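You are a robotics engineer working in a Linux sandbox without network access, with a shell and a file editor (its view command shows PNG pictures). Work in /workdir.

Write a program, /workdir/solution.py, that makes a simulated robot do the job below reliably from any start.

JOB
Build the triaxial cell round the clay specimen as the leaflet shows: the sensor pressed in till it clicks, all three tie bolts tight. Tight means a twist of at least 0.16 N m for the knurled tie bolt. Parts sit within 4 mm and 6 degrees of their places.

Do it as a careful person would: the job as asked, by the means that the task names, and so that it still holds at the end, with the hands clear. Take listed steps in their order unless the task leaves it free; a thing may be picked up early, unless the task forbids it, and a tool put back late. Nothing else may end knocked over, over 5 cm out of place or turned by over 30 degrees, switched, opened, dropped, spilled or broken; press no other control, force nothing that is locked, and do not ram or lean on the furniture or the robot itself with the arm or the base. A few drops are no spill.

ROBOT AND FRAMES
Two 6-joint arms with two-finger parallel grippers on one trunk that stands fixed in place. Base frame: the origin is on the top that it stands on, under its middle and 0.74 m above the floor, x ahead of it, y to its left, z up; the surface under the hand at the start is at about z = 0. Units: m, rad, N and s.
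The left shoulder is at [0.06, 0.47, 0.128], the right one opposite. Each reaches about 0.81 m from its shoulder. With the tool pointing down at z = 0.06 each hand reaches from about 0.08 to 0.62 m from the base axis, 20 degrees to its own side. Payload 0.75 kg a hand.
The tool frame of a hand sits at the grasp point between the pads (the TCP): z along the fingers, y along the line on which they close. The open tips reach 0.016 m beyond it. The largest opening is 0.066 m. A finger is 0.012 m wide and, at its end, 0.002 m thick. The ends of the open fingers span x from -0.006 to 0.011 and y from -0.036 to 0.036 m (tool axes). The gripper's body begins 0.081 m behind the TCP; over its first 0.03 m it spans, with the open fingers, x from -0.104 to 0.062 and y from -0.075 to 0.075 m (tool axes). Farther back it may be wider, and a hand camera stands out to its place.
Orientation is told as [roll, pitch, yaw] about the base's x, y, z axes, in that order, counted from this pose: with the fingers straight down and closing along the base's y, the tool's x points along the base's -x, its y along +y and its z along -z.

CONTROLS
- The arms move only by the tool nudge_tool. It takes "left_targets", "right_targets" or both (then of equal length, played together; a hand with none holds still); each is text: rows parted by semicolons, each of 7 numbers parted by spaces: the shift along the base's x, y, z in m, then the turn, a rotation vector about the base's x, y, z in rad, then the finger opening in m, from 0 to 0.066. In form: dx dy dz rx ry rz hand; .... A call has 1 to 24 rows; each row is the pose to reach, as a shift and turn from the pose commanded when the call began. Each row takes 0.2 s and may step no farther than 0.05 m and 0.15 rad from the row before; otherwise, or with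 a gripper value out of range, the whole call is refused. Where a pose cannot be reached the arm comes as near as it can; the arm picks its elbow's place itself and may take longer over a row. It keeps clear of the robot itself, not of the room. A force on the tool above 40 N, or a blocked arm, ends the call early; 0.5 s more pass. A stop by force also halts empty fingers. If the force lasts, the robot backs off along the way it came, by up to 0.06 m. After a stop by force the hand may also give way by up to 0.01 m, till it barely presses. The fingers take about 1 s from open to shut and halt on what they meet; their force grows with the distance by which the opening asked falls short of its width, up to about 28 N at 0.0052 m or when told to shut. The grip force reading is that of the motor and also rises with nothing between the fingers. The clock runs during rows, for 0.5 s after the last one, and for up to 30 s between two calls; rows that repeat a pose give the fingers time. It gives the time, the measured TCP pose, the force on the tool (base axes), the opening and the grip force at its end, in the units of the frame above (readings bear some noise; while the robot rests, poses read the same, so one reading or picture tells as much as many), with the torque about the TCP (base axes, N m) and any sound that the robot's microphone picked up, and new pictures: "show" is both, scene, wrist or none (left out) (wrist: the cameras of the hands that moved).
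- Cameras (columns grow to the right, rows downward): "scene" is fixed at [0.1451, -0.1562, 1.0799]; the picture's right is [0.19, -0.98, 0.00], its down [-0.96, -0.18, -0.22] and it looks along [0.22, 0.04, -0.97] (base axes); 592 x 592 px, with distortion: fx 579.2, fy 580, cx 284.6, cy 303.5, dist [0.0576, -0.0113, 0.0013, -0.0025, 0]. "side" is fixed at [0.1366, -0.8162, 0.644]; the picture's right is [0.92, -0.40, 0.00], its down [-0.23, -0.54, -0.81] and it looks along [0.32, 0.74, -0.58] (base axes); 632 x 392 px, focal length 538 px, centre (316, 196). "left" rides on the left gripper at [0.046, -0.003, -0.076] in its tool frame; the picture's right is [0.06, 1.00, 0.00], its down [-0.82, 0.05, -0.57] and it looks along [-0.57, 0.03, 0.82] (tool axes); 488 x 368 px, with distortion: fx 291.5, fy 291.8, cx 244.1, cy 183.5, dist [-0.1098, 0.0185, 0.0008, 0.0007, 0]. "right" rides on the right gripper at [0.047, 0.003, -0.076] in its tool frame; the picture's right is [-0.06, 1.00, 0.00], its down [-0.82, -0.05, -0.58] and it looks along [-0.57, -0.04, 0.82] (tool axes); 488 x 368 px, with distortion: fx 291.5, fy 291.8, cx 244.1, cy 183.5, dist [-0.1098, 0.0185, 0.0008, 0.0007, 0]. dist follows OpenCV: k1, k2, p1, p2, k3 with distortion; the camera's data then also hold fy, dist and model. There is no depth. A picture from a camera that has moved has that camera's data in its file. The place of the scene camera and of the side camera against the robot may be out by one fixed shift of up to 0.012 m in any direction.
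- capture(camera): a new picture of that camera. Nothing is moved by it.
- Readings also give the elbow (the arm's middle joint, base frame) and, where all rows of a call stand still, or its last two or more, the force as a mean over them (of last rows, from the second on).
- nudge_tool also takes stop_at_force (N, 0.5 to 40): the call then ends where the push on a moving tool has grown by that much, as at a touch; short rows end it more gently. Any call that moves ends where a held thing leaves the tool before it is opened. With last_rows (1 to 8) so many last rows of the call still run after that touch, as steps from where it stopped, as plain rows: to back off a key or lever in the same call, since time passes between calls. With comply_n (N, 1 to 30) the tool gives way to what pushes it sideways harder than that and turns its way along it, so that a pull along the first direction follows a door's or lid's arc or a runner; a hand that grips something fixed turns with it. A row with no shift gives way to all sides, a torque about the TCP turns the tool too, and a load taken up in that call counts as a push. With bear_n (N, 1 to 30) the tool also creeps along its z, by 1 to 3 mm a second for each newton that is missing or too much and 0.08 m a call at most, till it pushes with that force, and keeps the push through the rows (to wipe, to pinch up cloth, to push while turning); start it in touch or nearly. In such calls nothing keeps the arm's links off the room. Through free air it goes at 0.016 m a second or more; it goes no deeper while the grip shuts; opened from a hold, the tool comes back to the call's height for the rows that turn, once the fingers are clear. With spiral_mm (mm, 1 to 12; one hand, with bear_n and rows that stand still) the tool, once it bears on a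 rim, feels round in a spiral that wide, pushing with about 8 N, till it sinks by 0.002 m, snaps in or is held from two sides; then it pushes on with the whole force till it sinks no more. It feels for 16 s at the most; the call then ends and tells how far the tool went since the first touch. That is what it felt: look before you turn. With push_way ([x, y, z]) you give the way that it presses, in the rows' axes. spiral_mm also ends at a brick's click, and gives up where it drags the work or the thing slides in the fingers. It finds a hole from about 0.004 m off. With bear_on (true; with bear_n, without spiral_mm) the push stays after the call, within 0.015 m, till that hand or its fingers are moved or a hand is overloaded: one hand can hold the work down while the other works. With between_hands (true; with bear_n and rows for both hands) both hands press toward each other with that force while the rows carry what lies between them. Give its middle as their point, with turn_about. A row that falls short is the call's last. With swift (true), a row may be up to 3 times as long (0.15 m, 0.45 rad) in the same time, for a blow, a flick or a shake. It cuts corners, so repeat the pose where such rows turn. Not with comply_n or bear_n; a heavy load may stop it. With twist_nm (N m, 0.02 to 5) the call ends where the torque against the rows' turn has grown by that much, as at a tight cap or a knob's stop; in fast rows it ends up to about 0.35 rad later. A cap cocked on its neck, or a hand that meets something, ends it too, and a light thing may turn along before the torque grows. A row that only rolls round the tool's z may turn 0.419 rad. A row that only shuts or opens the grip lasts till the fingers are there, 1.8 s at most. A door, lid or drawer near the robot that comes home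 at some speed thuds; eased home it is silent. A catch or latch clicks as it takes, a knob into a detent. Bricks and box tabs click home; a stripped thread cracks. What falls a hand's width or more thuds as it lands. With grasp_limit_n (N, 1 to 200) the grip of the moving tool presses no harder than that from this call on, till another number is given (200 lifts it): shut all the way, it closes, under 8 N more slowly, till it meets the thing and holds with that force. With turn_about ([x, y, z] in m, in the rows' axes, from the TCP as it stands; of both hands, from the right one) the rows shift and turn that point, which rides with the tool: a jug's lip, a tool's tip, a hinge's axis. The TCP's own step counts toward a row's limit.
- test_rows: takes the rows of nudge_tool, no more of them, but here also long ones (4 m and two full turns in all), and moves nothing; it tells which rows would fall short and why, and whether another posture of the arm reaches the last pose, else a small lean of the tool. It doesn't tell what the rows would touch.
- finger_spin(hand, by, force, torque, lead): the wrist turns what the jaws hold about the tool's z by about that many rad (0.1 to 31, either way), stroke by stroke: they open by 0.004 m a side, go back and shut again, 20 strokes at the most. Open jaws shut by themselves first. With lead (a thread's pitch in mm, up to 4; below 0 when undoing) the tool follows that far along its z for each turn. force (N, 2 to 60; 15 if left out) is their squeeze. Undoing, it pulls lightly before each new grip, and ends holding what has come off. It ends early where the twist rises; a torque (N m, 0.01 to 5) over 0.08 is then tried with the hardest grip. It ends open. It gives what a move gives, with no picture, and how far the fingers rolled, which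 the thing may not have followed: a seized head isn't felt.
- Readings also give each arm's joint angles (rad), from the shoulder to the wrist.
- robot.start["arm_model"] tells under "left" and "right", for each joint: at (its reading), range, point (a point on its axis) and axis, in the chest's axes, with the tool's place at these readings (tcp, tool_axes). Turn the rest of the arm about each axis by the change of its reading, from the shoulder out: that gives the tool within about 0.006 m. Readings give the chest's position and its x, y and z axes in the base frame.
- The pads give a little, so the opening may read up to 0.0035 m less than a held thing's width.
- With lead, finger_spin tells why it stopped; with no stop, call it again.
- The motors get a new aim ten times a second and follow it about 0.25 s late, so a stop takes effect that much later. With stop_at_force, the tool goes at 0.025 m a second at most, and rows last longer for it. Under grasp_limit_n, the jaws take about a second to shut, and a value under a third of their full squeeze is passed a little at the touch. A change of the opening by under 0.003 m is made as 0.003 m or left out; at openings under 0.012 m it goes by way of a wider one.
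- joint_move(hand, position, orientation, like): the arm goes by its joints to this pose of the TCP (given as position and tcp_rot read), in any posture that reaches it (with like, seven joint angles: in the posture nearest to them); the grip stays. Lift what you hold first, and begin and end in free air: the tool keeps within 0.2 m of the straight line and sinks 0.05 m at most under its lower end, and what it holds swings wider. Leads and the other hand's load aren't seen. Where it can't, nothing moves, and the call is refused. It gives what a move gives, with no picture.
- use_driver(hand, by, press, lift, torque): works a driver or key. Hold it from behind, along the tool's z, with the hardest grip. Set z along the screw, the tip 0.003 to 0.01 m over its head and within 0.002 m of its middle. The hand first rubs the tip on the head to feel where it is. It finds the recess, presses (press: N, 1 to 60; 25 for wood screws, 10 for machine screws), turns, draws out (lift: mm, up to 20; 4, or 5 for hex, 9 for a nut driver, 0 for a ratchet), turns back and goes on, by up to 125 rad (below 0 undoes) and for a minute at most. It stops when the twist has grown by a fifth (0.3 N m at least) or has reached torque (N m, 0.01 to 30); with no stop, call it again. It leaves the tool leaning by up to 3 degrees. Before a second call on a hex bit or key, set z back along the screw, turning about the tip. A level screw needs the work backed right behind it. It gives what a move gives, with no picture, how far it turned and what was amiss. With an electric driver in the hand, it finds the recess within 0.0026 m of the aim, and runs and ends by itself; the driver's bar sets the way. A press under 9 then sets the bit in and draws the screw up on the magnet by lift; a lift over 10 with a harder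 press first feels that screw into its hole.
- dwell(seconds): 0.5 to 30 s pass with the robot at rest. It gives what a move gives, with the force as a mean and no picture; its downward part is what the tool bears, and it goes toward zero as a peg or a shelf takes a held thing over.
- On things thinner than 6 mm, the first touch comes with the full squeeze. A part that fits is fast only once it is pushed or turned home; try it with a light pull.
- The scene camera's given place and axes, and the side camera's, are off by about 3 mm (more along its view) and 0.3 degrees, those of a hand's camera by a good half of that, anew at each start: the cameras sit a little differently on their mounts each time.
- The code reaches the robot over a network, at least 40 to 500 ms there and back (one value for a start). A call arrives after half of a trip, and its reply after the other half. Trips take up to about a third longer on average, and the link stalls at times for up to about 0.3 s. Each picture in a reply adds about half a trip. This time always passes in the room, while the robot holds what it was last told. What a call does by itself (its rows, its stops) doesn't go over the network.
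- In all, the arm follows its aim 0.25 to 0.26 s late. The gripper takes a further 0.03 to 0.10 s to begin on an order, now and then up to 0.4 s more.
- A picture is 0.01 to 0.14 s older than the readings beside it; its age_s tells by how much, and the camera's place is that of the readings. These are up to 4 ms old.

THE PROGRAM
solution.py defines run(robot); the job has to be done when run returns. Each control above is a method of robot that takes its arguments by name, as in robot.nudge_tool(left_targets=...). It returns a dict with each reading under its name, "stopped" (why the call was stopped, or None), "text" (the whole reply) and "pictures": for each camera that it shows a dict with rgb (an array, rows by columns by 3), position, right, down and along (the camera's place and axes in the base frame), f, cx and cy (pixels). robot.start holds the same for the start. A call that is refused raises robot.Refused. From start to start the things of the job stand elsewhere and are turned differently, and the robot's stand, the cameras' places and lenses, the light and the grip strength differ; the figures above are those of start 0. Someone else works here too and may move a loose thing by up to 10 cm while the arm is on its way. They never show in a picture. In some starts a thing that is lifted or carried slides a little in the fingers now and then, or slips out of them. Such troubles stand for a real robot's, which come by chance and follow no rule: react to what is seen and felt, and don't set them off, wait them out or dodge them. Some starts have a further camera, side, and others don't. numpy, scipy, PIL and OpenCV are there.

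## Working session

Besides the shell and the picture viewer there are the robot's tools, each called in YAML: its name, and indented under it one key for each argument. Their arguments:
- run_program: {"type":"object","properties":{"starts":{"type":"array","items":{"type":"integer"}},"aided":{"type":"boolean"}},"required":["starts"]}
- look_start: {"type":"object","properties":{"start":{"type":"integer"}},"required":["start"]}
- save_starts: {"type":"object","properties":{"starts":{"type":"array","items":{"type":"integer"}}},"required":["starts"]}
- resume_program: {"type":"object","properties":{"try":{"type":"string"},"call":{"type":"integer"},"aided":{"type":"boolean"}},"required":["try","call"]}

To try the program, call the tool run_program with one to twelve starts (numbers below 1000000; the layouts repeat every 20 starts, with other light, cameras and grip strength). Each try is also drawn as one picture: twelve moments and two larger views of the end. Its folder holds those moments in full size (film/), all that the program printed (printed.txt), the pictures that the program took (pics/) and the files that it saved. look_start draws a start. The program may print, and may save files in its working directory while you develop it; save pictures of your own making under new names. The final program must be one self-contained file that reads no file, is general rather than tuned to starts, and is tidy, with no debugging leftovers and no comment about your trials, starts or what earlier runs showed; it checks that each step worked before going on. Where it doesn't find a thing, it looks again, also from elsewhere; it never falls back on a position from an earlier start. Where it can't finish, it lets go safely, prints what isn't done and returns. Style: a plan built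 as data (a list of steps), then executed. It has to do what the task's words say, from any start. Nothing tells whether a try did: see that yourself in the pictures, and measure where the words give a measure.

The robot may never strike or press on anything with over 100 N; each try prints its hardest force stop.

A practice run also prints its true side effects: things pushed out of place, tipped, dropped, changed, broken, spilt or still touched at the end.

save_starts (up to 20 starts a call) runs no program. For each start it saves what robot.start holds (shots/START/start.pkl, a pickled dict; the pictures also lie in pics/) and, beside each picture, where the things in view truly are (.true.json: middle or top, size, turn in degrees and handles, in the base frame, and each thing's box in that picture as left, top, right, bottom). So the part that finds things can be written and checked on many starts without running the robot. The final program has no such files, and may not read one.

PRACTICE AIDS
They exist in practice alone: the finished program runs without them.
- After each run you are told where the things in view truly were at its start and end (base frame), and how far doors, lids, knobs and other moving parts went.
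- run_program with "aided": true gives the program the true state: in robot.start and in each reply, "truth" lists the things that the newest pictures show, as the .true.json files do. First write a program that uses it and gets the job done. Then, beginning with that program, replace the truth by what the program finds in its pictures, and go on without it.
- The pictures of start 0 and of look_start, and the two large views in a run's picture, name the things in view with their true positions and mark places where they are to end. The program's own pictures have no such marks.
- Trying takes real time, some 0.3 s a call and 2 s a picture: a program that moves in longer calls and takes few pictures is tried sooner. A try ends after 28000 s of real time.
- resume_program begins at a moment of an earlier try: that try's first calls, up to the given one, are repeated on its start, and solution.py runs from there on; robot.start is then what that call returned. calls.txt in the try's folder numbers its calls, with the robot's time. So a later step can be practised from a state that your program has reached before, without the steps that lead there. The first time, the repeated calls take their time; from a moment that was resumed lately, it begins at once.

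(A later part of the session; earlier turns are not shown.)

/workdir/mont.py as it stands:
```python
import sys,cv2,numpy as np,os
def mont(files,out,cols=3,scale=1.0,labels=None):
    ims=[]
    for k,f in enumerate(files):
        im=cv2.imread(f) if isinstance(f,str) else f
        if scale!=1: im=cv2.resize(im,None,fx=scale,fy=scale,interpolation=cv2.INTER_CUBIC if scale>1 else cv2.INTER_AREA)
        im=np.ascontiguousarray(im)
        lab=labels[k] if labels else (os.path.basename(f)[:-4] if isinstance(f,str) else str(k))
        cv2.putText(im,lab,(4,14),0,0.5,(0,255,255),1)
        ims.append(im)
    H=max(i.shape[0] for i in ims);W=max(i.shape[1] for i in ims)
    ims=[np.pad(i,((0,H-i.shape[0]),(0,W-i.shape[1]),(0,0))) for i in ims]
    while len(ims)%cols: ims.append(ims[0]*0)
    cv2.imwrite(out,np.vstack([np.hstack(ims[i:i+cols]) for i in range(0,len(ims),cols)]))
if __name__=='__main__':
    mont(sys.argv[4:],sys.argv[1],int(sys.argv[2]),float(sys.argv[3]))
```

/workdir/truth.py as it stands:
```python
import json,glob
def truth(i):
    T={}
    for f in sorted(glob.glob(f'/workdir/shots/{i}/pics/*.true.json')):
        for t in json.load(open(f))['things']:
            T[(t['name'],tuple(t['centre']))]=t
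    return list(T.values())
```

run_program:
  starts: [1,7,16]
  aided: true

```text
start 1: the program ran to its end; ended at 426 s after 353 calls; force stops 0; side effects: none; picture: runs/003_start1/film.png
truly, at the start (base frame, m): triaxial cell base middle [0.36, -0.037, 0.021], turned -84.0 degrees; porous stone middle [0.554, 0.004, 0.004], turned 177.0 degrees; clay specimen middle [0.1, 0.067, 0.035], turned 108.0 degrees; porous stone middle [0.491, 0.138, 0.004], turned -120.0 degrees; loading cap middle [0.162, 0.081, 0.008], turned 22.0 degrees; clear tube middle [0.12, 0.163, 0.066], turned -161.0 degrees; head plate middle [0.352, 0.355, 0.018], turned 100.0 degrees; loading ram middle [0.521, -0.058, 0.038], turned 174.0 degrees; pressure sensor middle [0.581, -0.353, 0.012], turned 134.0 degrees; knurled tie bolt middle [0.461, -0.29, 0.095], turned -117.0 degrees; knurled tie bolt middle [0.424, -0.361, 0.095], turned -117.0 degrees; knurled tie bolt middle [0.387, -0.432, 0.095], turned -117.0 degrees; bolt rack middle [0.387, -0.342, 0.024], turned -117.0 degrees
truly, at the end (base frame, m): triaxial cell base middle [0.36, -0.037, 0.021], turned -84.0 degrees; porous stone middle [0.554, 0.004, 0.004], turned 177.0 degrees; clay specimen middle [0.1, 0.067, 0.035], turned 108.0 degrees; porous stone middle [0.491, 0.138, 0.004], turned -120.0 degrees; loading cap middle [0.162, 0.081, 0.008], turned 22.0 degrees; clear tube middle [0.12, 0.163, 0.066], turned -161.0 degrees; head plate middle [0.352, 0.355, 0.018], turned 100.0 degrees; loading ram middle [0.521, -0.058, 0.038], turned 174.0 degrees; pressure sensor middle [0.581, -0.353, 0.012], turned 134.0 degrees; knurled tie bolt middle [0.461, -0.29, 0.095], turned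 -117.0 degrees; knurled tie bolt middle [0.424, -0.361, 0.095], turned -117.0 degrees; knurled tie bolt middle [0.387, -0.432, 0.095], turned -117.0 degrees

start 7: the program ran to its end; ended at 406 s after 353 calls; force stops 0; side effects: none; picture: runs/003_start7/film.png
truly, at the start (base frame, m): triaxial cell base middle [0.322, -0.016, 0.021], turned -110.0 degrees; porous stone middle [0.036, 0.111, 0.004], turned 17.0 degrees; clay specimen middle [0.113, 0.25, 0.035], turned -114.0 degrees; porous stone middle [0.106, 0.047, 0.004], turned -5.0 degrees; loading cap middle [0.178, 0.403, 0.008], turned 105.0 degrees; clear tube middle [0.452, 0.176, 0.066], turned -71.0 degrees; head plate middle [0.281, 0.202, 0.018], turned 78.0 degrees; loading ram middle [0.241, -0.251, 0.038], turned 115.0 degrees; pressure sensor middle [0.5, -0.036, 0.012], turned -154.0 degrees; knurled tie bolt middle [0.483, -0.21, 0.095], turned -89.0 degrees; knurled tie bolt middle [0.484, -0.29, 0.095], turned -89.0 degrees; knurled tie bolt middle [0.485, -0.37, 0.095], turned -89.0 degrees; bolt rack middle [0.443, -0.291, 0.024], turned -89.0 degrees; leaflet middle [0.659, 0.006, 0.133], turned -94.0 degrees
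truly, at the end (base frame, m): triaxial cell base middle [0.322, -0.016, 0.021], turned -110.0 degrees; porous stone middle [0.036, 0.111, 0.004], turned 17.0 degrees; clay specimen middle [0.113, 0.25, 0.035], turned -114.0 degrees; porous stone middle [0.106, 0.047, 0.004], turned -5.0 degrees; loading cap middle [0.178, 0.403, 0.008], turned 105.0 degrees; clear tube middle [0.452, 0.176, 0.066], turned -71.0 degrees; head plate middle [0.281, 0.202, 0.018], turned 78.0 degrees; loading ram middle [0.241, -0.251, 0.038], turned 115.0 degrees; pressure sensor middle [0.5, -0.036, 0.012], turned -154.0 degrees; knurled tie bolt middle [0.483, -0.21, 0.095], turned -89.0 degrees; knurled tie bolt middle [0.484, -0.29, 0.095], turned -89.0 degrees; knurled tie bolt middle [0.485, -0.37, 0.095], turned -89.0 degrees

start 16: the program ran to its end; ended at 456 s after 353 calls; force stops 0; side effects: none; picture: runs/003_start16/film.png
truly, at the start (base frame, m): triaxial cell base middle [0.339, -0.089, 0.021], turned -90.0 degrees; porous stone middle [0.092, -0.038, 0.004], turned 97.0 degrees; clay specimen middle [0.502, -0.01, 0.035], turned 130.0 degrees; porous stone middle [0.457, 0.163, 0.004], turned -153.0 degrees; loading cap middle [0.146, 0.218, 0.008], turned 169.0 degrees; clear tube middle [0.278, 0.072, 0.066], turned -100.0 degrees; head plate middle [0.294, 0.24, 0.018], turned 144.0 degrees; loading ram middle [0.513, -0.156, 0.038], turned -144.0 degrees; pressure sensor middle [0.291, -0.272, 0.012], turned -68.0 degrees; knurled tie bolt middle [0.507, -0.289, 0.095], turned -106.0 degrees; knurled tie bolt middle [0.486, -0.366, 0.095], turned -106.0 degrees; knurled tie bolt middle [0.464, -0.443, 0.095], turned -106.0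 degrees; bolt rack middle [0.446, -0.355, 0.024], turned -106.0 degrees; leaflet middle [0.671, -0.118, 0.133], turned -89.0 degrees
truly, at the end (base frame, m): triaxial cell base middle [0.339, -0.089, 0.021], turned -90.0 degrees; porous stone middle [0.092, -0.038, 0.004], turned 97.0 degrees; clay specimen middle [0.502, -0.01, 0.035], turned 130.0 degrees; porous stone middle [0.457, 0.163, 0.004], turned -153.0 degrees; loading cap middle [0.146, 0.218, 0.008], turned 169.0 degrees; clear tube middle [0.278, 0.072, 0.066], turned -100.0 degrees; head plate middle [0.294, 0.24, 0.018], turned 144.0 degrees; loading ram middle [0.513, -0.156, 0.038], turned -144.0 degrees; pressure sensor middle [0.291, -0.272, 0.012], turned -68.0 degrees; knurled tie bolt middle [0.507, -0.289, 0.095], turned -106.0 degrees; knurled tie bolt middle [0.486, -0.366, 0.095], turned -106.0 degrees; knurled tie bolt middle [0.464, -0.443, 0.095], turned -106.0 degrees
```

```bash
cd /workdir; cat > kin.py <<'E'
import numpy as np
from scipy.spatial.transform import Rotation as Rot
R0=np.diag([-1.,1,-1])
SH={'left':np.array([0.06,0.47,0.128]),'right':np.array([0.06,-0.47,0.128])}
def rz(a): c,s=np.cos(a),np.sin(a); return np.array([[c,-s,0],[s,c,0],[0,0,1]])
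def ry(a): c,s=np.cos(a),np.sin(a); return np.array([[c,0,s],[0,1,0],[-s,0,c]])
def rx(a): c,s=np.cos(a),np.sin(a); return np.array([[1,0,0],[0,c,-s],[0,s,c]])
def chain(h,q):
    R1=rz(q[0]);R2=R1@ry(q[1]);R3=R2@ry(q[2]);R4=R3@rz(q[3]);R5=R4@ry(q[4]);R6=R5@rz(q[5])
    s=SH[h];e=s+R2@[0.05955,0,0.3];w=e+R3[:,2]*0.3;p=w+R6[:,2]*0.1997
    return p,R6,np.array([s,s,e,w,w,w]),np.array([R1[:,2],R2[:,1],R3[:,1],R4[:,2],R5[:,1],R6[:,2]])
def jac(h,q):
    p,R,pts,ax=chain(h,q)
    return np.vstack([np.cross(ax,p-pts).T,ax.T])
def ik(h,p,R):
    w=p-R[:,2]*0.1997-SH[h]
    q1=np.arctan2(w[1],w[0]);r=np.hypot(w[0],w[1]);d=np.hypot(r,w[2]);L=np.hypot(.05955,.3);a0=np.arctan2(.05955,.3)
    be=np.arccos(np.clip((d*d-L*L-.09)/(2*L*.3),-1,1))
    q2=np.arctan2(r,w[2])-np.arctan2(.3*np.sin(be),L+.3*np.cos(be))-a0
    q3=be+a0
    M=(rz(q1)@ry(q2+q3)).T@R
    return np.array([q1,q2,q3,np.arctan2(M[1,2],M[0,2]),np.arccos(M[2,2]),np.arctan2(M[2,1],-M[2,0])])
def pose(r,h): return np.array(r[h+'_position']),Rot.from_euler('xyz',r[h+'_tcp_rot']).as_matrix()@R0
def qread(r,h): return np.array(r[h+'_joint angles'])[[0,1,3,4,5,6]]*([-1,1,1,-1,1,-1] if h=='left' else 1)
E
cat > fr1.py <<'E'
from kin import *
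import pickle
np.set_printoptions(precision=1,suppress=True,linewidth=170)
st,L=pickle.load(open('runs/003_start1/log.pkl','rb'))
prev={h:ik(h,*pose(st,h)) for h in SH}
n=0
for e in L:
    if e[0]=='cap': continue
    k,h,c,r=e
    q=ik(h,*pose(r,h));qc=ik(h,*c)
    tau=jac(h,q).T@np.r_[r[h+'_ft_force'],r[h+'_wrist_torque']]
    n+=1
    if n<40: print(k[0],h[0],'dq',np.round((q-prev[h])*1000).astype(int),'err',(qc-q)*1000,'tau*10',tau*10)
    prev[h]=q
print((q-qread(r,h))*1000)
E
python3 fr1.py
```

```text
g l dq [1723 -619  511  -18  109 1719] err [-25.6  -9.8  18.2  17.8 -24.3 -21.6] tau*10 [ 0.8  4.3 27.4  1.1 14.7 -0.6]
g r dq [-1892  -707   636    20    84 -1888] err [ 23.9 -13.5  23.3 -18.  -36.2  19.7] tau*10 [-0.2  7.4 32.  -0.5 15.6  0.5]
g r dq [1813  729 -526  -91  -61  189] err [ 12.7   9.  -11.4 -19.  -12.9   1.5] tau*10 [-3.6 13.5 39.4  0.8 21.4  0.1]
d r dq [ 1  4 -6 -1  1  0] err [ 11.6   4.5  -5.5 -18.2 -13.8   1.8] tau*10 [-9.1 10.4 37.1 -1.8 20.9  0.1]
g r dq [ 3  1 -2  1  0  1] err [ 11.7  -9.6  21.3 -13.8 -29.9   9. ] tau*10 [  2.7 -12.6 -23.8  -0.7  -9.   -0.1]
g r dq [ 2 -1  7 15  2 -2] err [ 11.2 -11.8  19.6 -20.8 -24.6   2.9] tau*10 [ -0.4  -5.5 -12.5  -0.9  -9.1   0.7]
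g r dq [  9 -24  62   0 -11   4] err [ 14.4 -32.1  24.2 -19.5 -30.7   9.8] tau*10 [ -0.7  -2.8 -39.6  -2.3 -26.8  -0.2]
g r dq [-22  -6  11   7 -16 -27] err [  6.8 -33.2  26.1 -15.  -36.4   3.1] tau*10 [  4.4  -4.1 -39.7  -0.1 -25.6   0.8]
g r dq [ -3 -26  33  -2 -14  -1] err [  8.9 -36.4  31.9 -21.3 -39.7  10.2] tau*10 [  3.3  -4.1 -41.5   0.6 -26.6  -0.4]
g r dq [ 137  492 -874  -26  346  858] err [ 116.6  200.9 -188.3  -28.3   31.3 1178.7] tau*10 [-3.1 23.4 32.1  0.6 29.2 -1. ]
d r dq [  1   8 -14  -1   8   1] err [ 116.1  192.9 -173.9  -27.4   23.6 1177.3] tau*10 [-6.  15.9 26.3 -0.5 27.  -0.9]
g r dq [ -872  -974  1336   265  -326 -2064] err [ 478.6  201.2 -246.9   14.7 -118.3 1540.4] tau*10 [ -4.8   0.7 -28.8  -0.6 -20.2   0.3]
d r dq [-6 -4  3  1  0 -9] err [ 484.5  205.5 -249.8   14.2 -117.9 1549.7] tau*10 [ -3.8   1.4 -27.8  -0.1 -20.2   0.7]
g r dq [ 539   66  -87 -145 -241 1918] err [ 287.7  533.1 -712.5  -62.5  207.1 1348.6] tau*10 [-2.2 11.3 40.4 -1.7 22.7  0.2]
d r dq [ 0  3 -5  0  2  0] err [ 287.8  530.4 -707.9  -62.6  205.4 1348.7] tau*10 [ 2.6  9.5 34.9  0.8 19.1  0.2]
g r dq [-36   7  16  19 -20 -26] err [ 293.8  507.9 -665.8  -54.8  190.4 1362.7] tau*10 [  0.1 -13.7 -17.5  -0.3  -0.4   0.6]
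g r dq [ 13   0  20   4 -10   3] err [ 296.   503.3 -668.   -64.7  189.  1367.4] tau*10 [ -1.8 -13.3 -22.7  -0.   -3.6  -0. ]
g r dq [ 14   0   0 -10   0  21] err [ 289.8  508.  -673.4  -62.2  195.3 1362. ] tau*10 [ -3.   -8.2 -13.6  -0.7  -2.1  -0.4]
g r dq [ -9   0  34   4 -27   1] err [ 290.2  475.2 -642.6  -58.8  177.7 1355.4] tau*10 [  0.2  -1.6 -34.1   0.8 -18.8   0.5]
g r dq [-10  -1   1   5  -1  -3] err [ 292.   471.6 -634.2  -59.4  170.7 1362.9] tau*10 [  2.1   0.4 -24.9   1.7 -16.7   0.4]
g r dq [  174   483  -598  -277   458 -1502] err [ 187.6  548.8 -895.1  -66.   322.2 1134.6] tau*10 [-6.9 10.3 38.7  2.7 21.3 -0.1]
d r dq [ 0  3 -4 -2  1 -9] err [ 187.2  545.8 -891.5  -63.5  321.6 1144. ] tau*10 [-6.1 10.8 36.6  2.6 19.6 -0.1]
g r dq [ -15 -805  745  375 -357  604] err [ 324.4  448.4 -436.8 -115.2  -74.2 1382. ] tau*10 [ -0.8  -2.3 -27.5   0.7 -11.5  -0.3]
d r dq [ 1 -5  5  1 -2  2] err [ 323.8  453.2 -442.1 -116.6  -72.1 1380.4] tau*10 [ -2.8  -1.1 -27.1  -0.5 -12.1  -0.4]
g r dq [ 272  108   20 -288  -23 -457] err [ 181.2  505.9 -540.   -64.1   27.6 1232.4] tau*10 [ -2.   -9.5 -16.5  -2.3   0.8  -0. ]
d r dq [ 2  2  0 -2  0  0] err [ 179.1  503.5 -539.9  -61.6   27.2 1232.4] tau*10 [ -0.1  -8.7 -11.7   0.2   2.7   0.4]
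g r dq [35  0  1 -6 -6 12] err [ 167.3  505.8 -545.2  -65.1   27.6 1224.7] tau*10 [ 1.1 -5.4 -8.2  1.   2.5 -0.2]
g r dq [-31   1   0  -6   2 -20] err [ 177.   503.3 -548.3  -60.3   34.5 1233.4] tau*10 [-0.8  2.  15.1  0.8  3.7  0.2]
g r dq [-34   0   1  -1  -5 -33] err [ 192.5  491.2 -528.9  -63.7   21.3 1253.7] tau*10 [  1.8  -6.4 -19.7   0.2  -3.6   0.1]
g r dq [ 12   1  18  -5 -12  21] err [ 187.3  487.8 -526.9  -62.1   22.8 1245.1] tau*10 [ -3.2  -4.  -21.3  -4.   -6.   -0.1]
g r dq [ 0 -1  1 -1  6  1] err [ 187.6  488.7 -537.7  -63.8   30.9 1247.1] tau*10 [ 3.8  4.3 10.2  4.5 -0.6 -0.3]
g r dq [-1245   147  -215   452   -38 -1286] err [ 539.    76.6  -94.5 -104.9 -191.9 1586.9] tau*10 [ 8.4  8.9 36.2 -2.  15.8  0.1]
d r dq [-6  4 -6  3  3 -5] err [ 545.    72.3  -88.8 -107.8 -194.9 1591.7] tau*10 [ 8.4  2.9 23.4 -0.2 10.9  0.3]
g r dq [1008 -341  360 -422   21 2159] err [ 337.2  501.3 -443.5  -80.1   15.7 1415.6] tau*10 [  1.3  -5.4 -28.3  -1.3 -16.5  -0.2]
d r dq [3 1 0 0 3 2] err [ 334.4  500.8 -443.9  -80.4   12.9 1414.1] tau*10 [ -1.2  -4.5 -24.1  -3.4 -14.1  -0.6]
g r dq [-1167    36    -2   486    14 -1245] err [ 824.2   77.9  -82.4 -195.2 -286.3 1866.4] tau*10 [ 2.8  6.2 31.8 -6.4  9.1  0.6]
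d r dq [-14   3  -3   9   5  -8] err [ 838.5   74.8  -79.4 -204.4 -291.4 1874.6] tau*10 [ 6.2  4.2 24.9 -2.1  6.9  0.5]
g r dq [ 52 -22  13  -8  -2  53] err [ 859.3   99.7  -87.3 -221.2 -297.8 1896.2] tau*10 [ -6.4  -1.4 -28.5   3.5 -12.7  -0. ]
g r dq [  9 -24   6  -4   7   5] err [ 881.8  111.8  -96.5 -231.2 -293.5 1920.3] tau*10 [ -6.9  -2.  -31.3   3.3 -20.6  -0.4]
[21.7 -0.7 -0.3 -5.1 -4.  16.1]
```

```bash
cd /workdir; cat > fr1.py <<'E'
from kin import *
import pickle
np.set_printoptions(precision=3,suppress=True,linewidth=170)
for s in (1,7,16):
  st,L=pickle.load(open(f'runs/003_start{s}/log.pkl','rb'))
  out=[];n=0
  for i,e in enumerate(L):
    if e[0]=='cap': continue
    k,h,c,r=e
    p,R=pose(r,h)
    q=ik(h,p,R)
    out.append(np.linalg.norm(p-c[0]))
    extra=[l for l in r['text'].split('\n') if not l.startswith(('left_','right_','chest','time_s'))and 'allow' not in l]
    if extra and n<3: print(i,h,c[0],p,ik(h,*c),extra);n+=1
  print(np.round(np.array(out)*1000).astype(int)[::6])
  D=np.array([ik(e[1],*pose(e[3],e[1]))-qread(e[3],e[1]) for e in L if e[0]!='cap']);print(np.median(abs(D),0),abs(D).max(0))
E
python3 fr1.py
```

```text
12 right [0.299 0.117 0.256] [ 0.293 -0.047  0.249] [ 1.211  0.927  0.196 -0.107  2.211  1.361] ['right hand out of reach, approached as far as the arm can: row 6 (row 6: joint 5 at its end (1 is at the shoulder); short by 0.005 m and 0.017 rad)']
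120 right [ 0.446 -0.116  0.245] [ 0.446 -0.301  0.244] [ 0.684  0.903  0.196  0.221  2.383 -0.093] ['right hand out of reach, approached as far as the arm can: row 7 (row 7: joint 5 at its end (1 is at the shoulder); short by 0.007 m and 0.07 rad)']
178 left [0.403 0.13  0.298] [0.369 0.215 0.303] [-0.728  0.783  0.196 -0.194  2.433  0.066] ['left hand out of reach, approached as far as the arm can: row 12 (row 12: joint 5 at its end (1 is at the shoulder); short by 0.014 m and 0.017 rad)']
[  4   6 162 162 164 163 164 167 163 163 164 162 166 164 163 185 180 184 186 181 185 183  90  89  92  92  93 114 116 111 112 178 173 155 155 157 157 168 171 206 209 208
 214 212]
[0.001 0.001 0.001 0.001 0.001 0.001] [0.022 0.013 0.026 0.005 0.012 0.016]
6 right [ 0.397 -0.126  0.252] [ 0.397 -0.138  0.259] [ 0.675  0.749  0.365  0.367  2.2   -1.154] ['right hand out of reach, approached as far as the arm can: row 1 (row 1: joint 5 at its end (1 is at the shoulder); short by 0.01 m and 0.017 rad)']
45 right [ 0.33  -0.079  0.275] [ 0.292 -0.097  0.271] [0.962 0.817 0.196 0.018 2.454 0.111] ['right hand out of reach, approached as far as the arm can: row 8 (row 8: joint 5 at its end (1 is at the shoulder); short by 0.013 m and 0.122 rad)']
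72 right [0.329 0.023 0.266] [ 0.21  -0.045  0.265] [1.07  0.881 0.196 0.007 2.331 0.248] ['right hand out of reach, approached as far as the arm can: row 3 (row 3: joint 5 at its end (1 is at the shoulder); short by 0.009 m and 0.052 rad)']
[  5  13  14  13  15  11  39  45  42 137 138 168 168 169 178 179 179 180 177 179 180 179   3   4   2   8  46  39  40 109 110 138 147 145 148 145 147 145 149 142 147 145
 139 143]
[0.001 0.001 0.001 0.001 0.001 0.001] [0.031 0.008 0.017 0.021 0.01  0.031]
27 right [ 0.336 -0.025  0.264] [ 0.312 -0.062  0.263] [ 1.09   0.863  0.196 -0.281  2.345 -0.343] ['right hand out of reach, approached as far as the arm can: row 6 (row 6: joint 5 at its end (1 is at the shoulder); short by 0.004 m and 0.07 rad)']
160 right [0.332 0.033 0.289] [ 0.302 -0.005  0.283] [0.983 0.818 0.196 0.31  2.102 1.715] ['right hand out of reach, approached as far as the arm can: row 1 (row 1: the arm is stretched; short by 0.005 m and 0.0 rad)']
178 left [0.442 0.08  0.241] [0.435 0.101 0.244] [-0.736  0.849  0.196 -0.185  2.037  0.821] ['left hand out of reach, approached as far as the arm can: row 15 (row 15: the arm is stretched; short by 0.021 m and 0.052 rad)']
[  5   8   5  12  44  48  46  44  45  45  43  47  41  46  42  46  47  46  46  45  49  51  21 247 253 285 293 297 296 295 294 125 125 127 153 156 157 157 157 156 156 155
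 155 156]
[0.001 0.001 0.001 0.001 0.001 0.001] [0.003 0.018 0.036 0.013 0.019 0.014]
```

```bash
cd /workdir; cat > reach.py <<'E'
from kin import *
from truth import truth
for i in range(20):
    T=truth(i)
    b=[t for t in T if 'base' in t['name']][0]
    R=rz(np.radians(b['yaw']));c=np.array(b['centre'])+R@[0,0.0265,0]
    d=lambda p:tuple(int(1000*np.hypot(*(p-SH[h])[:2])) for h in('left','right'))
    s=' '.join('%s%s'%(t['name'].split()[-1][:4],min(d(np.array(t['centre'])))) for t in T if t['name'].split()[-1] in('stone','specimen','cap','tube','plate','ram','sensor'))
    print(i,np.round(c[:2]*1000),'ped',d(c),'bolts',[min(d(c+R@rz(k*2*np.pi/3)@[0,.045,0])) for k in range(3)],'port',d(c+R@[0,-.113,0]),s)
E
python3 reach.py
```

```text
0 [ 455. -127.] ped (716, 522) bolts [492, 566, 513] port (630, 608) ston418 spec347 ston511 cap281 tube518 plat470 ram356 sens220
1 [386. -34.] ped (600, 544) bolts [575, 555, 500] port (558, 474) ston679 spec404 ston544 cap402 tube312 plat313 ram618 sens533
2 [440. -66.] ped (657, 554) bolts [591, 559, 513] port (621, 465) ston413 spec402 ston454 cap340 tube553 plat510 ram531 sens242
3 [387. -97.] ped (654, 496) bolts [523, 516, 451] port (595, 440) ston463 spec565 ston170 cap500 tube550 plat333 ram222 sens450
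4 [ 360. -100.] ped (643, 476) bolts [505, 493, 431] port (599, 414) ston601 spec499 ston468 cap429 tube452 plat276 ram542 sens333
5 [355. -52.] ped (599, 511) bolts [537, 533, 467] port (549, 459) ston423 spec486 ston351 cap141 tube583 plat325 ram428 sens274
6 [472. -11.] ped (633, 617) bolts [597, 573, 631] port (726, 544) ston465 spec379 ston495 cap570 tube494 plat413 ram458 sens459
7 [347. -25.] ped (572, 529) bolts [541, 530, 486] port (490, 516) ston359 spec226 ston425 cap135 tube490 plat347 ram284 sens618
8 [264. -58.] ped (566, 459) bolts [423, 500, 457] port (456, 555) ston292 spec373 ston331 cap417 tube384 plat430 ram220 sens555
9 [390. -94.] ped (654, 500) bolts [530, 517, 456] port (603, 435) ston476 spec278 ston420 cap452 tube384 plat218 ram493 sens216
10 [ 360. -100.] ped (643, 476) bolts [505, 493, 431] port (599, 414) ston585 spec240 ston449 cap372 tube443 plat498 ram361 sens310
11 [323. -89.] ped (618, 462) bolts [493, 479, 418] port (590, 398) ston435 spec597 ston323 cap338 tube534 plat436 ram502 sens428
12 [338. -80.] ped (616, 479) bolts [507, 498, 434] port (578, 419) ston420 spec571 ston268 cap462 tube507 plat485 ram277 sens511
13 [306. -39.] ped (565, 496) bolts [517, 520, 451] port (518, 458) ston311 spec394 ston449 cap248 tube608 plat257 ram463 sens192
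14 [193.  -2.] ped (490, 486) bolts [475, 452, 463] port (542, 517) ston562 spec543 ston524 cap242 tube384 plat466 ram226 sens246
15 [227.  -8.] ped (506, 491) bolts [513, 464, 446] port (497, 449) ston494 spec394 ston283 cap397 tube536 plat564 ram599 sens358
16 [366. -89.] ped (637, 488) bolts [517, 506, 443] port (591, 426) ston433 spec637 ston501 cap266 tube453 plat328 ram551 sens304
17 [ 380. -104.] ped (657, 485) bolts [452, 528, 479] port (561, 575) ston306 spec464 ston407 cap436 tube488 plat362 ram270 sens303
18 [201. -74.] ped (562, 419) bolts [376, 453, 433] port (456, 529) ston536 spec482 ston325 cap389 tube388 plat185 ram243 sens400
19 [450. -49.] ped (649, 573) bolts [602, 592, 529] port (580, 512) ston475 spec589 ston319 cap403 tube277 plat462 ram238 sens396
```

```bash
cd /workdir; cat kin.py > solution.py; cat >> solution.py <<'E'
import pickle
LOG=[]
class A:
    def __init__(s,robot):
        s.r=robot; s.last=robot.start; s.op={'left':0.066,'right':0.066}
        s.cmd={h:pose(s.last,h) for h in s.op}
    def go(s,h,p,R,hold=0,n=None,tag='',**kw):
        p0,Rc=s.cmd[h]
        d=np.array(p)-p0; w=Rot.from_matrix(R@Rc.T).as_rotvec()
        n=n or int(max(1,np.ceil(np.linalg.norm(d)/0.04),np.ceil(np.linalg.norm(w)/0.135)))
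        rows=';'.join(' '.join('%.6f'%v for v in [*(d*min(1,i/n)),*(w*min(1,i/n)),s.op[h]]) for i in range(1,n+1+hold))
        s.last=s.r.nudge_tool(**{h+'_targets':rows},**kw)
        s.cmd[h]=(np.array(p),R)
        LOG.append(('go'+tag,h,s.cmd[h],s.last))
        if s.last['stopped'] or 'reach' in s.last['text']: print(s.last['text'])
    def dwell(s,h,t=1):
        s.last=s.r.dwell(seconds=t)
        LOG.append(('dwell',h,s.cmd[h],s.last))
def Rt(yaw,pitch=0,roll=0):
    return Rot.from_euler('xyz',[roll,pitch,yaw],degrees=True).as_matrix()@R0
def run(robot):
    a=A(robot)
    rng=np.random.default_rng(1)
    for h,sg in(('right',-1),('left',1)):
        a.dwell(h)
        a.go(h,[0.25,sg*0.5,0.28],Rt(0))
    for h,sg in(('right',-1),('left',1)):
        for P in ([0.3,sg*0.12,0.23],[0.25,sg*0.3,0.24])[:2 if h=='right' else 1]:
            q0=ik(h,np.array(P),Rt(-sg*30,-5))
            a.go(h,*chain(h,q0)[:2])
            for t in (.5,.5,1,2,4,8): a.dwell(h,t)
            for j in range(6):
                for d in [1,2,3,4,5,6,5,4,3,2,1,0,-1,-2,-3,-4,-5,-6,-3,0]:
                    q=q0.copy();q[j]+=d*0.01
                    a.go(h,*chain(h,q)[:2],tag='%d'%j,hold=1)
            for k in range(25):
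                q=q0+rng.normal(size=6)*0.04
                a.go(h,*chain(h,q)[:2],tag='r',n=3+k%3*3)
                a.dwell(h)
        a.go(h,[0.25,sg*0.5,0.28],Rt(0))
    pickle.dump((robot.start,LOG),open('log.pkl','wb'))
E
```

```text
(no output)
```

run_program:
  starts: [3]

```text
start 3: the program ran to its end; ended at 771 s after 537 calls; force stops 0; side effects: none; picture: runs/004_start3/film.png
truly, at the start (base frame, m): triaxial cell base middle [0.361, -0.094, 0.021], turned -96.0 degrees; porous stone middle [0.125, 0.011, 0.004], turned 102.0 degrees; clay specimen middle [0.469, 0.079, 0.035], turned -65.0 degrees; porous stone middle [0.178, 0.347, 0.004], turned 44.0 degrees; loading cap middle [0.359, 0.069, 0.008], turned -138.0 degrees; clear tube middle [0.53, 0.184, 0.066], turned -60.0 degrees; head plate middle [0.297, 0.236, 0.018], turned -96.0 degrees; loading ram middle [0.276, -0.418, 0.038], turned -173.0 degrees; pressure sensor middle [0.51, -0.481, 0.012], turned 110.0 degrees; knurled tie bolt middle [0.455, -0.257, 0.095], turned -91.0 degrees; knurled tie bolt middle [0.453, -0.337, 0.095], turned -91.0 degrees; knurled tie bolt middle [0.452, -0.417, 0.095], turned -91.0 degrees; bolt rack middle [0.412, -0.336, 0.024], turned -91.0 degrees; leaflet middle [0.61, -0.223, 0.133], turned -93.0 degrees
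truly, at the end (base frame, m): triaxial cell base middle [0.361, -0.094, 0.021], turned -96.0 degrees; porous stone middle [0.125, 0.011, 0.004], turned 102.0 degrees; clay specimen middle [0.469, 0.079, 0.035], turned -65.0 degrees; porous stone middle [0.178, 0.347, 0.004], turned 44.0 degrees; loading cap middle [0.359, 0.069, 0.008], turned -138.0 degrees; clear tube middle [0.53, 0.184, 0.066], turned -60.0 degrees; head plate middle [0.297, 0.236, 0.018], turned -96.0 degrees; loading ram middle [0.276, -0.418, 0.038], turned -173.0 degrees; pressure sensor middle [0.51, -0.481, 0.012], turned 110.0 degrees; knurled tie bolt middle [0.455, -0.257, 0.095], turned -91.0 degrees; knurled tie bolt middle [0.453, -0.337, 0.095], turned -91.0 degrees; knurled tie bolt middle [0.452, -0.417, 0.095], turned -91.0 degrees; bolt rack middle [0.412, -0.336, 0.024], turned -91.0 degrees
```

```bash
cd /workdir; cat > fr1.py <<'E'
from kin import *
import pickle,glob
np.set_printoptions(precision=1,suppress=True,linewidth=200)
st,L=pickle.load(open(glob.glob('runs/004_start3/log.pkl')[0],'rb'))
E=[]
for k,h,c,r in L:
    q=ik(h,*pose(r,h));qc=ik(h,*c)
    E.append((k,h,q,qc,np.r_[r[h+'_ft_force'],r[h+'_wrist_torque']],r['time_s']))
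for e in E[:11]: print(e[0],e[1],(e[3]-e[2])*1000,e[4],e[5])
for j in range(6):
    S=[e for e in E if e[0]=='go%d'%j]
    for a in range(0,len(S),20):
        print(j,S[a][1][0],np.round(np.array([(e[3]-e[2])[j] for e in S[a:a+20]])*1000).astype(int))
# force mapping
for h in SH:
    S=[e for e in E if e[1]==h]
    err=np.array([e[3]-e[2] for e in S])
    for name,f in (('full',lambda e:jac(h,e[2]).T@e[4]),('forceonly',lambda e:jac(h,e[2]).T@np.r_[e[4][:3],0,0,0])):
        tau=np.array([f(e) for e in S])
        X=np.c_[err,np.ones(len(err))]
        C=np.linalg.lstsq(X,tau,rcond=None)[0]
        print(h,name);print(C.T,np.std(tau-X@C,0)*10)
E
python3 fr1.py
```

```text
dwell right [-0.1 -0.4  0.6 -0.  -0.2 -0.1] [-2.3 -2.3 -3.5  0.  -0.1  0. ] 1.6
go right [ 27.1 -13.9  28.9 -16.6 -21.1  25.3] [ 7.2 -0.9  5.1 -0.1 -0.2 -0. ] 4.6
dwell left [-0.7 -0.2  1.3  2.9 -0.8  0. ] [-2.   2.4 -2.6 -0.1 -0.1  0. ] 6.3
go left [-14.1 -16.4  24.8  14.1 -10.8 -16. ] [ 6.9  1.6  5.5  0.1 -0.4  0. ] 8.8
go right [ 10.7  24.4 -19.8 -17.2  -2.    7.6] [ -6.6 -10.6  -5.7   0.    0.1   0. ] 11.6
dwell right [  8.4  17.1  -9.  -14.5  -4.5   7.3] [ -7.2 -10.7  -8.    0.2  -0.1   0. ] 12.8
dwell right [  8.3  16.3  -7.3 -14.5  -5.5   7.3] [ -5.9 -10.1  -6.6   0.3  -0.   -0. ] 14.1
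dwell right [  8.1  15.1  -5.1 -14.5  -6.6   7.1] [-5.  -9.4 -4.6  0.2 -0.   0. ] 15.8
dwell right [  7.7  15.1  -3.8 -13.8  -6.    8.8] [-4.3 -6.6 -4.   0.2 -0.  -0. ] 18.5
dwell right [  7.4  13.7  -1.2 -13.8  -7.1   8.5] [-3.2 -5.8 -2.1  0.1  0.   0. ] 23.2
dwell right [  7.4  12.5  -0.9 -13.7  -6.2   8.5] [-2.8 -4.6 -1.1  0.1  0.   0. ] 32.0
0 r [ 9  9  9  9  8  9  2  3  3  3  4  3  2  4  4  3  5  6  8 11]
0 r [11 15 12  9 13 15 11 11 15 13 13 13 14 11 13 11 10 16 14 19]
0 l [ 2  0  1  0 -2 -1 -7 -9 -6 -8 -8 -8 -7 -7 -7 -4 -3 -7 -1 -1]
1 r [ 17  17  18  16  16  16   7  -3 -12 -23 -21 -21 -19 -17 -21 -21 -18 -20  10  19]
1 r [13 20 16 17 19 22 12  2 -6 -9 -4 -9 -8 -5 -7 -9 -9 -6 16 18]
1 l [ 16  16  14  16  18  20   9   0 -10 -12 -15 -16 -20 -16 -15 -20 -16 -20  11  14]
2 r [ -4   3  -2  -6  -6  -2 -12 -13 -19 -16 -15 -16 -15 -15 -18 -12 -13 -12  10  -3]
2 r [11 14 13 15 15 15  6  1  0  0 -1  0  1 -1  2 -2  0  0 15 18]
2 l [  0  -2  -1  -2   2  -2 -13 -19 -15 -15 -13 -14 -11 -13 -13 -16 -13 -17  -5  -5]
3 r [ -9  -7  -4  -8  -6  -4 -15 -16 -16 -15 -15 -17 -17 -18 -19 -18 -16 -17  -8 -11]
3 r [-15 -14 -13 -10 -18 -11 -18 -24 -20 -20 -25 -17 -22 -16 -25 -19 -22 -25 -16  -9]
3 l [ 8 10 12 16 15 10  7  5  3  6  4  4  3  5  2  4  6  4  9 11]
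4 r [  7   5   2   0  10   6  -2  -8  -9  -9 -10  -6  -3   5  -2  -5  -6  -1  -3   3]
4 r [ -3 -10  -8  -7 -10  -9 -21 -22 -15 -13 -13 -11 -11 -20 -18 -16 -17 -19  -3  -7]
4 l [ 8  2  9  9  6 11 -1 -2 -4 -6 -7 -7 -5 -4 -3 -3 -1 -5  8  6]
5 r [11 17 13 11  8 11  0  1  4 -1  5 -5  2  2  0  4  1  6 16 14]
5 r [22 20 23 19 22 19 17 12 15 15 13 16 11 17 15 13 10 17 24 22]
5 l [ -2  -4  -1   2  -4  -1  -6 -12  -8 -11 -10  -5 -10  -5  -9  -7  -7  -1   6   3]
left full
[[ -61.    -2.2  -12.2  -18.9   -3.8   -2.4   -0.1]
 [-109.9  -50.5 -127.   -76.2  -65.     8.1   -0.2]
 [-209.1   42.5 -238.7 -181.1 -184.3    6.7   -0.5]
 [ -34.2   -1.     0.8  -21.4    2.1   -1.2    0.1]
 [ -83.2   62.2 -129.6  -79.3 -140.1   -0.1   -0.5]
 [   0.4   -0.3    0.4   -4.     0.3   -4.1    0. ]] [ 2.2  5.9 12.9  1.1  6.1  0.3]
left forceonly
[[ -60.9   -2.7  -11.6  -22.6   -2.2   -6.3   -0.1]
 [-135.4  -52.8 -108.6 -102.1  -23.    11.2    0.1]
 [-234.6   40.2 -220.3 -206.9 -142.3    9.7   -0.3]
 [ -26.    -2.    -1.4   -8.1    0.8   -1.2   -0. ]
 [-108.8   59.8 -111.2 -105.3  -98.1    2.8   -0.2]
 [   0.    -0.    -0.    -0.    -0.    -0.     0. ]] [ 2.3  7.5 14.4  1.1  7.5  0. ]
right full
[[ -23.     0.4    1.    -6.5   -5.4   13.    -0. ]
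 [  63.7  -46.4 -122.3   15.5  -73.8   15.3   -0.5]
 [  68.    47.1 -289.     2.8 -202.5   25.2   -1.9]
 [ -21.8    1.2    1.4  -23.2   -1.6    6.1   -0.2]
 [   8.4   60.1 -132.6    0.6 -105.2    7.3   -0.9]
 [   1.3   -0.1   -0.2   -2.6   -0.3   -3.    -0. ]] [ 2.2  5.  11.3  1.3  5.4  0.3]
right forceonly
[[ -20.9    0.3    0.6   -7.5   -6.1   10.    -0. ]
 [  74.4  -45.9 -116.7   16.6  -55.9   17.3   -0.5]
 [  78.6   47.7 -283.4    3.9 -184.6   27.2   -1.9]
 [ -12.5    1.1   -0.9   -5.    -3.7    6.7   -0. ]
 [  19.1   60.6 -126.9    1.7  -87.3    9.3   -0.9]
 [  -0.     0.    -0.    -0.     0.     0.    -0. ]] [ 2.3  6.2 12.5  1.4  6.3  0. ]
```

```bash
cd /workdir; cat > fr1.py <<'E'
from kin import *
import pickle,glob
np.set_printoptions(precision=1,suppress=True,linewidth=200)
st,L=pickle.load(open(glob.glob('runs/004_start3/log.pkl')[0],'rb'))
E=[]
for k,h,c,r in L:
    q=ik(h,*pose(r,h));qc=ik(h,*c)
    E.append((k,h,q,qc,np.r_[r[h+'_ft_force'],r[h+'_wrist_torque']],r['time_s'],qread(r,h),pose(r,h),c))
idx=[i for i,e in enumerate(E) if e[0]=='go0']
for a in idx[::20]:
    S=E[a-6:a+120];h=S[0][1]
    err=np.array([e[3]-e[2] for e in S]);W=np.array([e[4] for e in S])
    X=np.c_[err,np.ones(len(err))]
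    C=np.linalg.lstsq(X,W,rcond=None)[0]
    J=jac(h,S[0][2])
    print(h,'res',np.std(W-X@C,0)*10,'\nJ^T A');print(J.T@C[:6].T); print('A');print(C.T)
    print('zero-force err',-np.linalg.solve(C[:6].T,C[6])*1000)
S=[e for e in E if e[1]=='right']
print('cart-joint',np.std([e[2]-e[6] for e in S],0)*1000,np.mean([e[2]-e[6] for e in S],0)*1000)
for e in E[5:11]: print(e[7][0]*1000,e[6]*1000)
S=[(E[i-1],e,E[i+1]) for i,e in enumerate(E) if e[0]=='gor'][:14]
for a,b,c in S: print((b[2]-a[2])*1000,(b[3]-b[2])*1000,(c[3]-c[2])*1000)
E
python3 fr1.py
```

```text
right res [17.7 27.3 23.6  1.6  1.1  0.3] 
J^T A
[[ -71.7   -1.    -2.5  -11.9    4.6   12.8]
 [  -2.7  -44.9 -175.6  -32.6 -121.    -7.2]
 [ -11.7   44.3 -337.2  -72.6 -314.6  -20.9]
 [ -35.2    0.4   -3.7  -22.2   -2.7    0.9]
 [ -15.3   58.9 -170.4  -41.6 -184.4  -18.7]
 [  -1.6   -0.2   -2.5   -3.8   -0.2   -3.1]]
A
[[ 160.9 -167.   453.3  131.2  473.    10.     3.7]
 [ -74.6 -247.9  636.2  129.1  705.4   55.7    5.9]
 [ -10.3   31.2  603.5  114.3  485.1   10.9    4.3]
 [   8.     0.3    6.    -4.9    5.8    4.6   -0.1]
 [  -5.9    0.4   -0.1  -14.1   -4.7   -7.6   -0.1]
 [   1.8    0.2    2.9    2.7    0.3    3.     0. ]]
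zero-force err [  5.9   4.4  -4.8 -12.4  -0.3   8.8]
right res [14.3 12.8 20.3  1.2  1.2  0.3] 
J^T A
[[  -7.7    1.3   -6.6  -11.     7.2    0.6]
 [  -7.4  -41.9 -107.4  -17.2  -44.3    3.8]
 [ -71.5   64.1 -285.9  -94.  -180.2   35.9]
 [ -16.1    0.6   -1.1  -26.3    8.6    1.5]
 [ -27.7   68.4 -104.2  -35.6 -104.9   17. ]
 [   2.8    0.6    0.    -2.5   -0.7   -2.2]]
A
[[ 146.  -268.2  368.6  191.7  281.7  -65.1    4.7]
 [ 110.8 -229.3  292.6  108.5  283.4  -67.4    4.3]
 [ 155.3   -3.2  630.2  205.7  271.4  -67.9    0.4]
 [ -17.2    0.5    3.4  -19.8   16.8    3.9    0. ]
 [  -0.2   -1.9    3.1   -3.3  -13.    -0.2   -0.2]
 [  -4.    -0.6    0.4    1.     1.1    2.4    0.1]]
zero-force err [ 27.3   7.8   8.6 -22.3 -10.6  38.1]
left res [21.5 31.7 27.4  1.9  1.1  0.2] 
J^T A
[[ -61.9   -2.   -11.2  -34.6   -6.9   -8.4]
 [ -80.4  -45.4 -140.8  -71.2  -59.5   -2.7]
 [-187.2   60.4 -263.3 -168.9 -179.3   -5. ]
 [ -36.    -2.4    4.7  -25.9    2.8   -6.5]
 [-101.6   73.9 -140.4  -75.6 -135.8   -2.7]
 [  -3.7   -0.1    0.3   -4.3    0.    -4.2]]
A
[[ 144.3 -206.6  309.2  183.4  258.   -18.8    1.5]
 [-483.9  292.4 -496.6 -430.4 -401.8  -25.3   -1.9]
 [ 308.3   27.7  438.   332.6  168.1    7.7    0.8]
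 [  -5.1    2.2  -10.9   11.6  -29.7   -1.    -0.2]
 [   6.8    2.2  -14.    20.9  -23.9    0.4   -0.2]
 [   3.     0.1   -0.4    4.1   -0.9    4.2   -0. ]]
zero-force err [-2.   3.6 -6.7  7.8  0.4 -5.2]
cart-joint [0.8 0.9 1.  0.9 1.  1. ] [-0.  -0.4  0.4 -0.3 -0.9  0.8]
[ 298.1 -124.   234.2] [ 979.  152. 1360.  -23. 1550.  456.]
[ 298.2 -123.8  234.4] [ 979.  152. 1358.  -24. 1550.  456.]
[ 298.3 -123.5  234.6] [ 979.  154. 1358.  -24. 1550.  456.]
[ 298.5 -123.2  235. ] [ 979.  154. 1356.  -24. 1550.  456.]
[ 298.6 -122.8  235.2] [ 981.  155. 1354.  -24. 1550.  456.]
[ 298.8 -122.5  234.8] [ 981.  157. 1353.  -24. 1552.  456.]
[ 11.4  18.9   6.8 -51.7  37.3  20.4] [  8.2  18.4   2.1 -13.7   1.6  11.9] [  6.1  16.7   1.4 -11.    0.3   9.7]
[-34.6   0.4   5.5  62.2 -33.2   5.1] [ 5.4  6.6 -2.8 -9.3 -1.6  8.7] [  6.4   7.6  -5.5 -11.1   1.1   9.7]
[ -4.1  -3.9 -26.1  10.    1.9 -26.9] [  2.5 -18.3 -13.3  -8.9  -0.4   3.1] [  2.5 -16.  -13.7  -8.1   1.7   3.2]
[ -5.3  -2.7   2.4 -25.9  46.8  39.9] [  5.9 -17.1   3.5 -17.1   5.1  15.2] [  5.2 -15.1   1.4 -10.8   4.1  10.5]
[-74.9 -65.3   4.   -2.3 -40.3 -25.3] [  2.9 -15.1 -10.  -14.4   1.1   4.2] [  4.  -14.7  -7.2 -13.8  -1.2   3.5]
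[190.2   1.5  -2.3  92.8  12.2  19.3] [  7.   14.8 -13.   -8.1   4.    2. ] [  5.4  14.3 -11.7  -7.9   3.2   0.4]
[-100.6   -0.7    9.5  -70.   -63.3  -51.3] [  0.8  -6.4   0.6 -15.2  -8.5  -2.1] [  4.   -5.   -3.1 -14.9  -4.3   1.1]
[12.7  7.6 -2.3 -2.8 39.   3.7] [  9.   15.5 -11.4 -12.7   7.3   4.5] [  9.8  15.8 -11.8 -14.6   8.3   5.4]
[ 30.3  72.2   4.6 -37.9  34.7  -1.4] [  6.2  17.    0.3 -13.3   1.4   6.9] [  5.6  14.4   0.1 -13.6  -1.1   6.5]
[  9.7 -40.2  15.5  26.5 -72.8   5.8] [  7.4 -23.9   8.3  -8.1  -7.6   8.2] [  6.7 -20.9   6.5  -9.5  -2.5   7.8]
[-28.3  18.5 -58.2 -37.1  54.   -2.5] [  2.   14.4 -11.1 -15.9   1.4   4.1] [  4.1  13.1  -8.4 -16.1   0.1   6.3]
[  4.6  16.7 -20.1  47.7  32.8   4.3] [  6.7  15.8 -15.   -9.3   8.3   8.9] [  6.3  14.8 -13.   -9.3   7.2   8.5]
[-36.5   0.2  57.6  24.8 -48.3 -39.8] [ 1.  14.4  5.5 -8.4 -7.3  1. ] [  1.4  12.9   5.3 -10.4  -8.   -0.6]
[ 22.3 -14.8  22.4 -22.4 -55.9   5.1] [  7.1 -20.3   3.7 -16.   -3.5   5.7] [  6.4 -19.9   3.6 -16.6  -4.7   7. ]
```

```bash
cd /workdir
cat > g0.py <<'E'
import pickle,numpy as np,cv2
from scipy.optimize import least_squares
from scipy.spatial.transform import Rotation as Rot
from kin import rz
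import json
# hand-picked points (pixels of the 1.7x montage)
def cam(n): return json.load(open(f'runs/002_start0/pics/{n}_right.json'))
obs={'009':[('i1',417,159),('i2',418,351),('ped',354,276)],
'013':[('i1',1113-830,196),('i2',1147-830,408),('port',1396-830,303)],
'016':[('i0',263,742-626),('i1',498,856-626),('i2',304,962-626),('ped',357,873-626),('port',499,1049-626)]}
for n,o in obs.items():
    c=cam(n);R=np.array([c['right'],c['down'],c['along']]).T
    K=np.array([[c['f'],0,c['cx']],[0,c['fy'],c['cy']],[0,0,1]])
    for k,u,v in o:
        x=cv2.undistortPoints(np.array([[[(u+.5)/1.7-.5,(v+.5)/1.7-.5]]]),K,np.array(c['dist']))[0,0]
        d=R@np.r_[x,1];z=0.042 if k=='ped' else 0.032
        print(n,k,np.round(1000*(c['position']+d*(z-c['position'][2])/d[2]),1))
E
python3 g0.py; python3 -c "
import pickle,numpy as np,cv2
from mont import mont
ims=[]
for s in (1,7,16):
  st,L=pickle.load(open(f'runs/003_start{s}/log.pkl','rb'))
  for h in ('left','right'):
    A=np.array([e[3]['pictures'][h]['rgb'] for e in L if e[0]=='cap' and e[1]==h])
    print(s,h,len(A),{k:v for k,v in st['pictures'][h].items() if k in('f','fy','cx','cy','dist')})
    ims.append(np.percentile(A,85,axis=0).astype(np.uint8)[...,::-1])
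mont(ims,'v/a.png',3)
"
```

```text
009 i1 [ 425.8 -108.6   32. ]
009 i2 [ 508.4 -112.2   32. ]
009 ped [ 464.1 -133.3   42. ]
013 i1 [ 425.9 -105.8   32. ]
013 i2 [ 511.3 -111.1   32. ]
013 port [468.2 -21.2  32. ]
016 i0 [ 460.2 -176.8   32. ]
016 i1 [ 421.8 -108.7   32. ]
016 i2 [ 501.4 -110.    32. ]
016 ped [ 459. -132.   42.]
016 port [463.1 -29.3  32. ]
1 left 46 {'f': 291.5, 'cx': 244.1, 'cy': 183.5, 'fy': 291.8, 'dist': array([-0.1098,  0.0185,  0.0008,  0.0007,  0.    ])}
1 right 46 {'f': 291.5, 'cx': 244.1, 'cy': 183.5, 'fy': 291.8, 'dist': array([-0.1098,  0.0185,  0.0008,  0.0007,  0.    ])}
7 left 46 {'f': 291.5, 'cx': 244.1, 'cy': 183.5, 'fy': 291.8, 'dist': array([-0.1098,  0.0185,  0.0008,  0.0007,  0.    ])}
7 right 46 {'f': 291.5, 'cx': 244.1, 'cy': 183.5, 'fy': 291.8, 'dist': array([-0.1098,  0.0185,  0.0008,  0.0007,  0.    ])}
16 left 46 {'f': 291.5, 'cx': 244.1, 'cy': 183.5, 'fy': 291.8, 'dist': array([-0.1098,  0.0185,  0.0008,  0.0007,  0.    ])}
16 right 46 {'f': 291.5, 'cx': 244.1, 'cy': 183.5, 'fy': 291.8, 'dist': array([-0.1098,  0.0185,  0.0008,  0.0007,  0.    ])}
```

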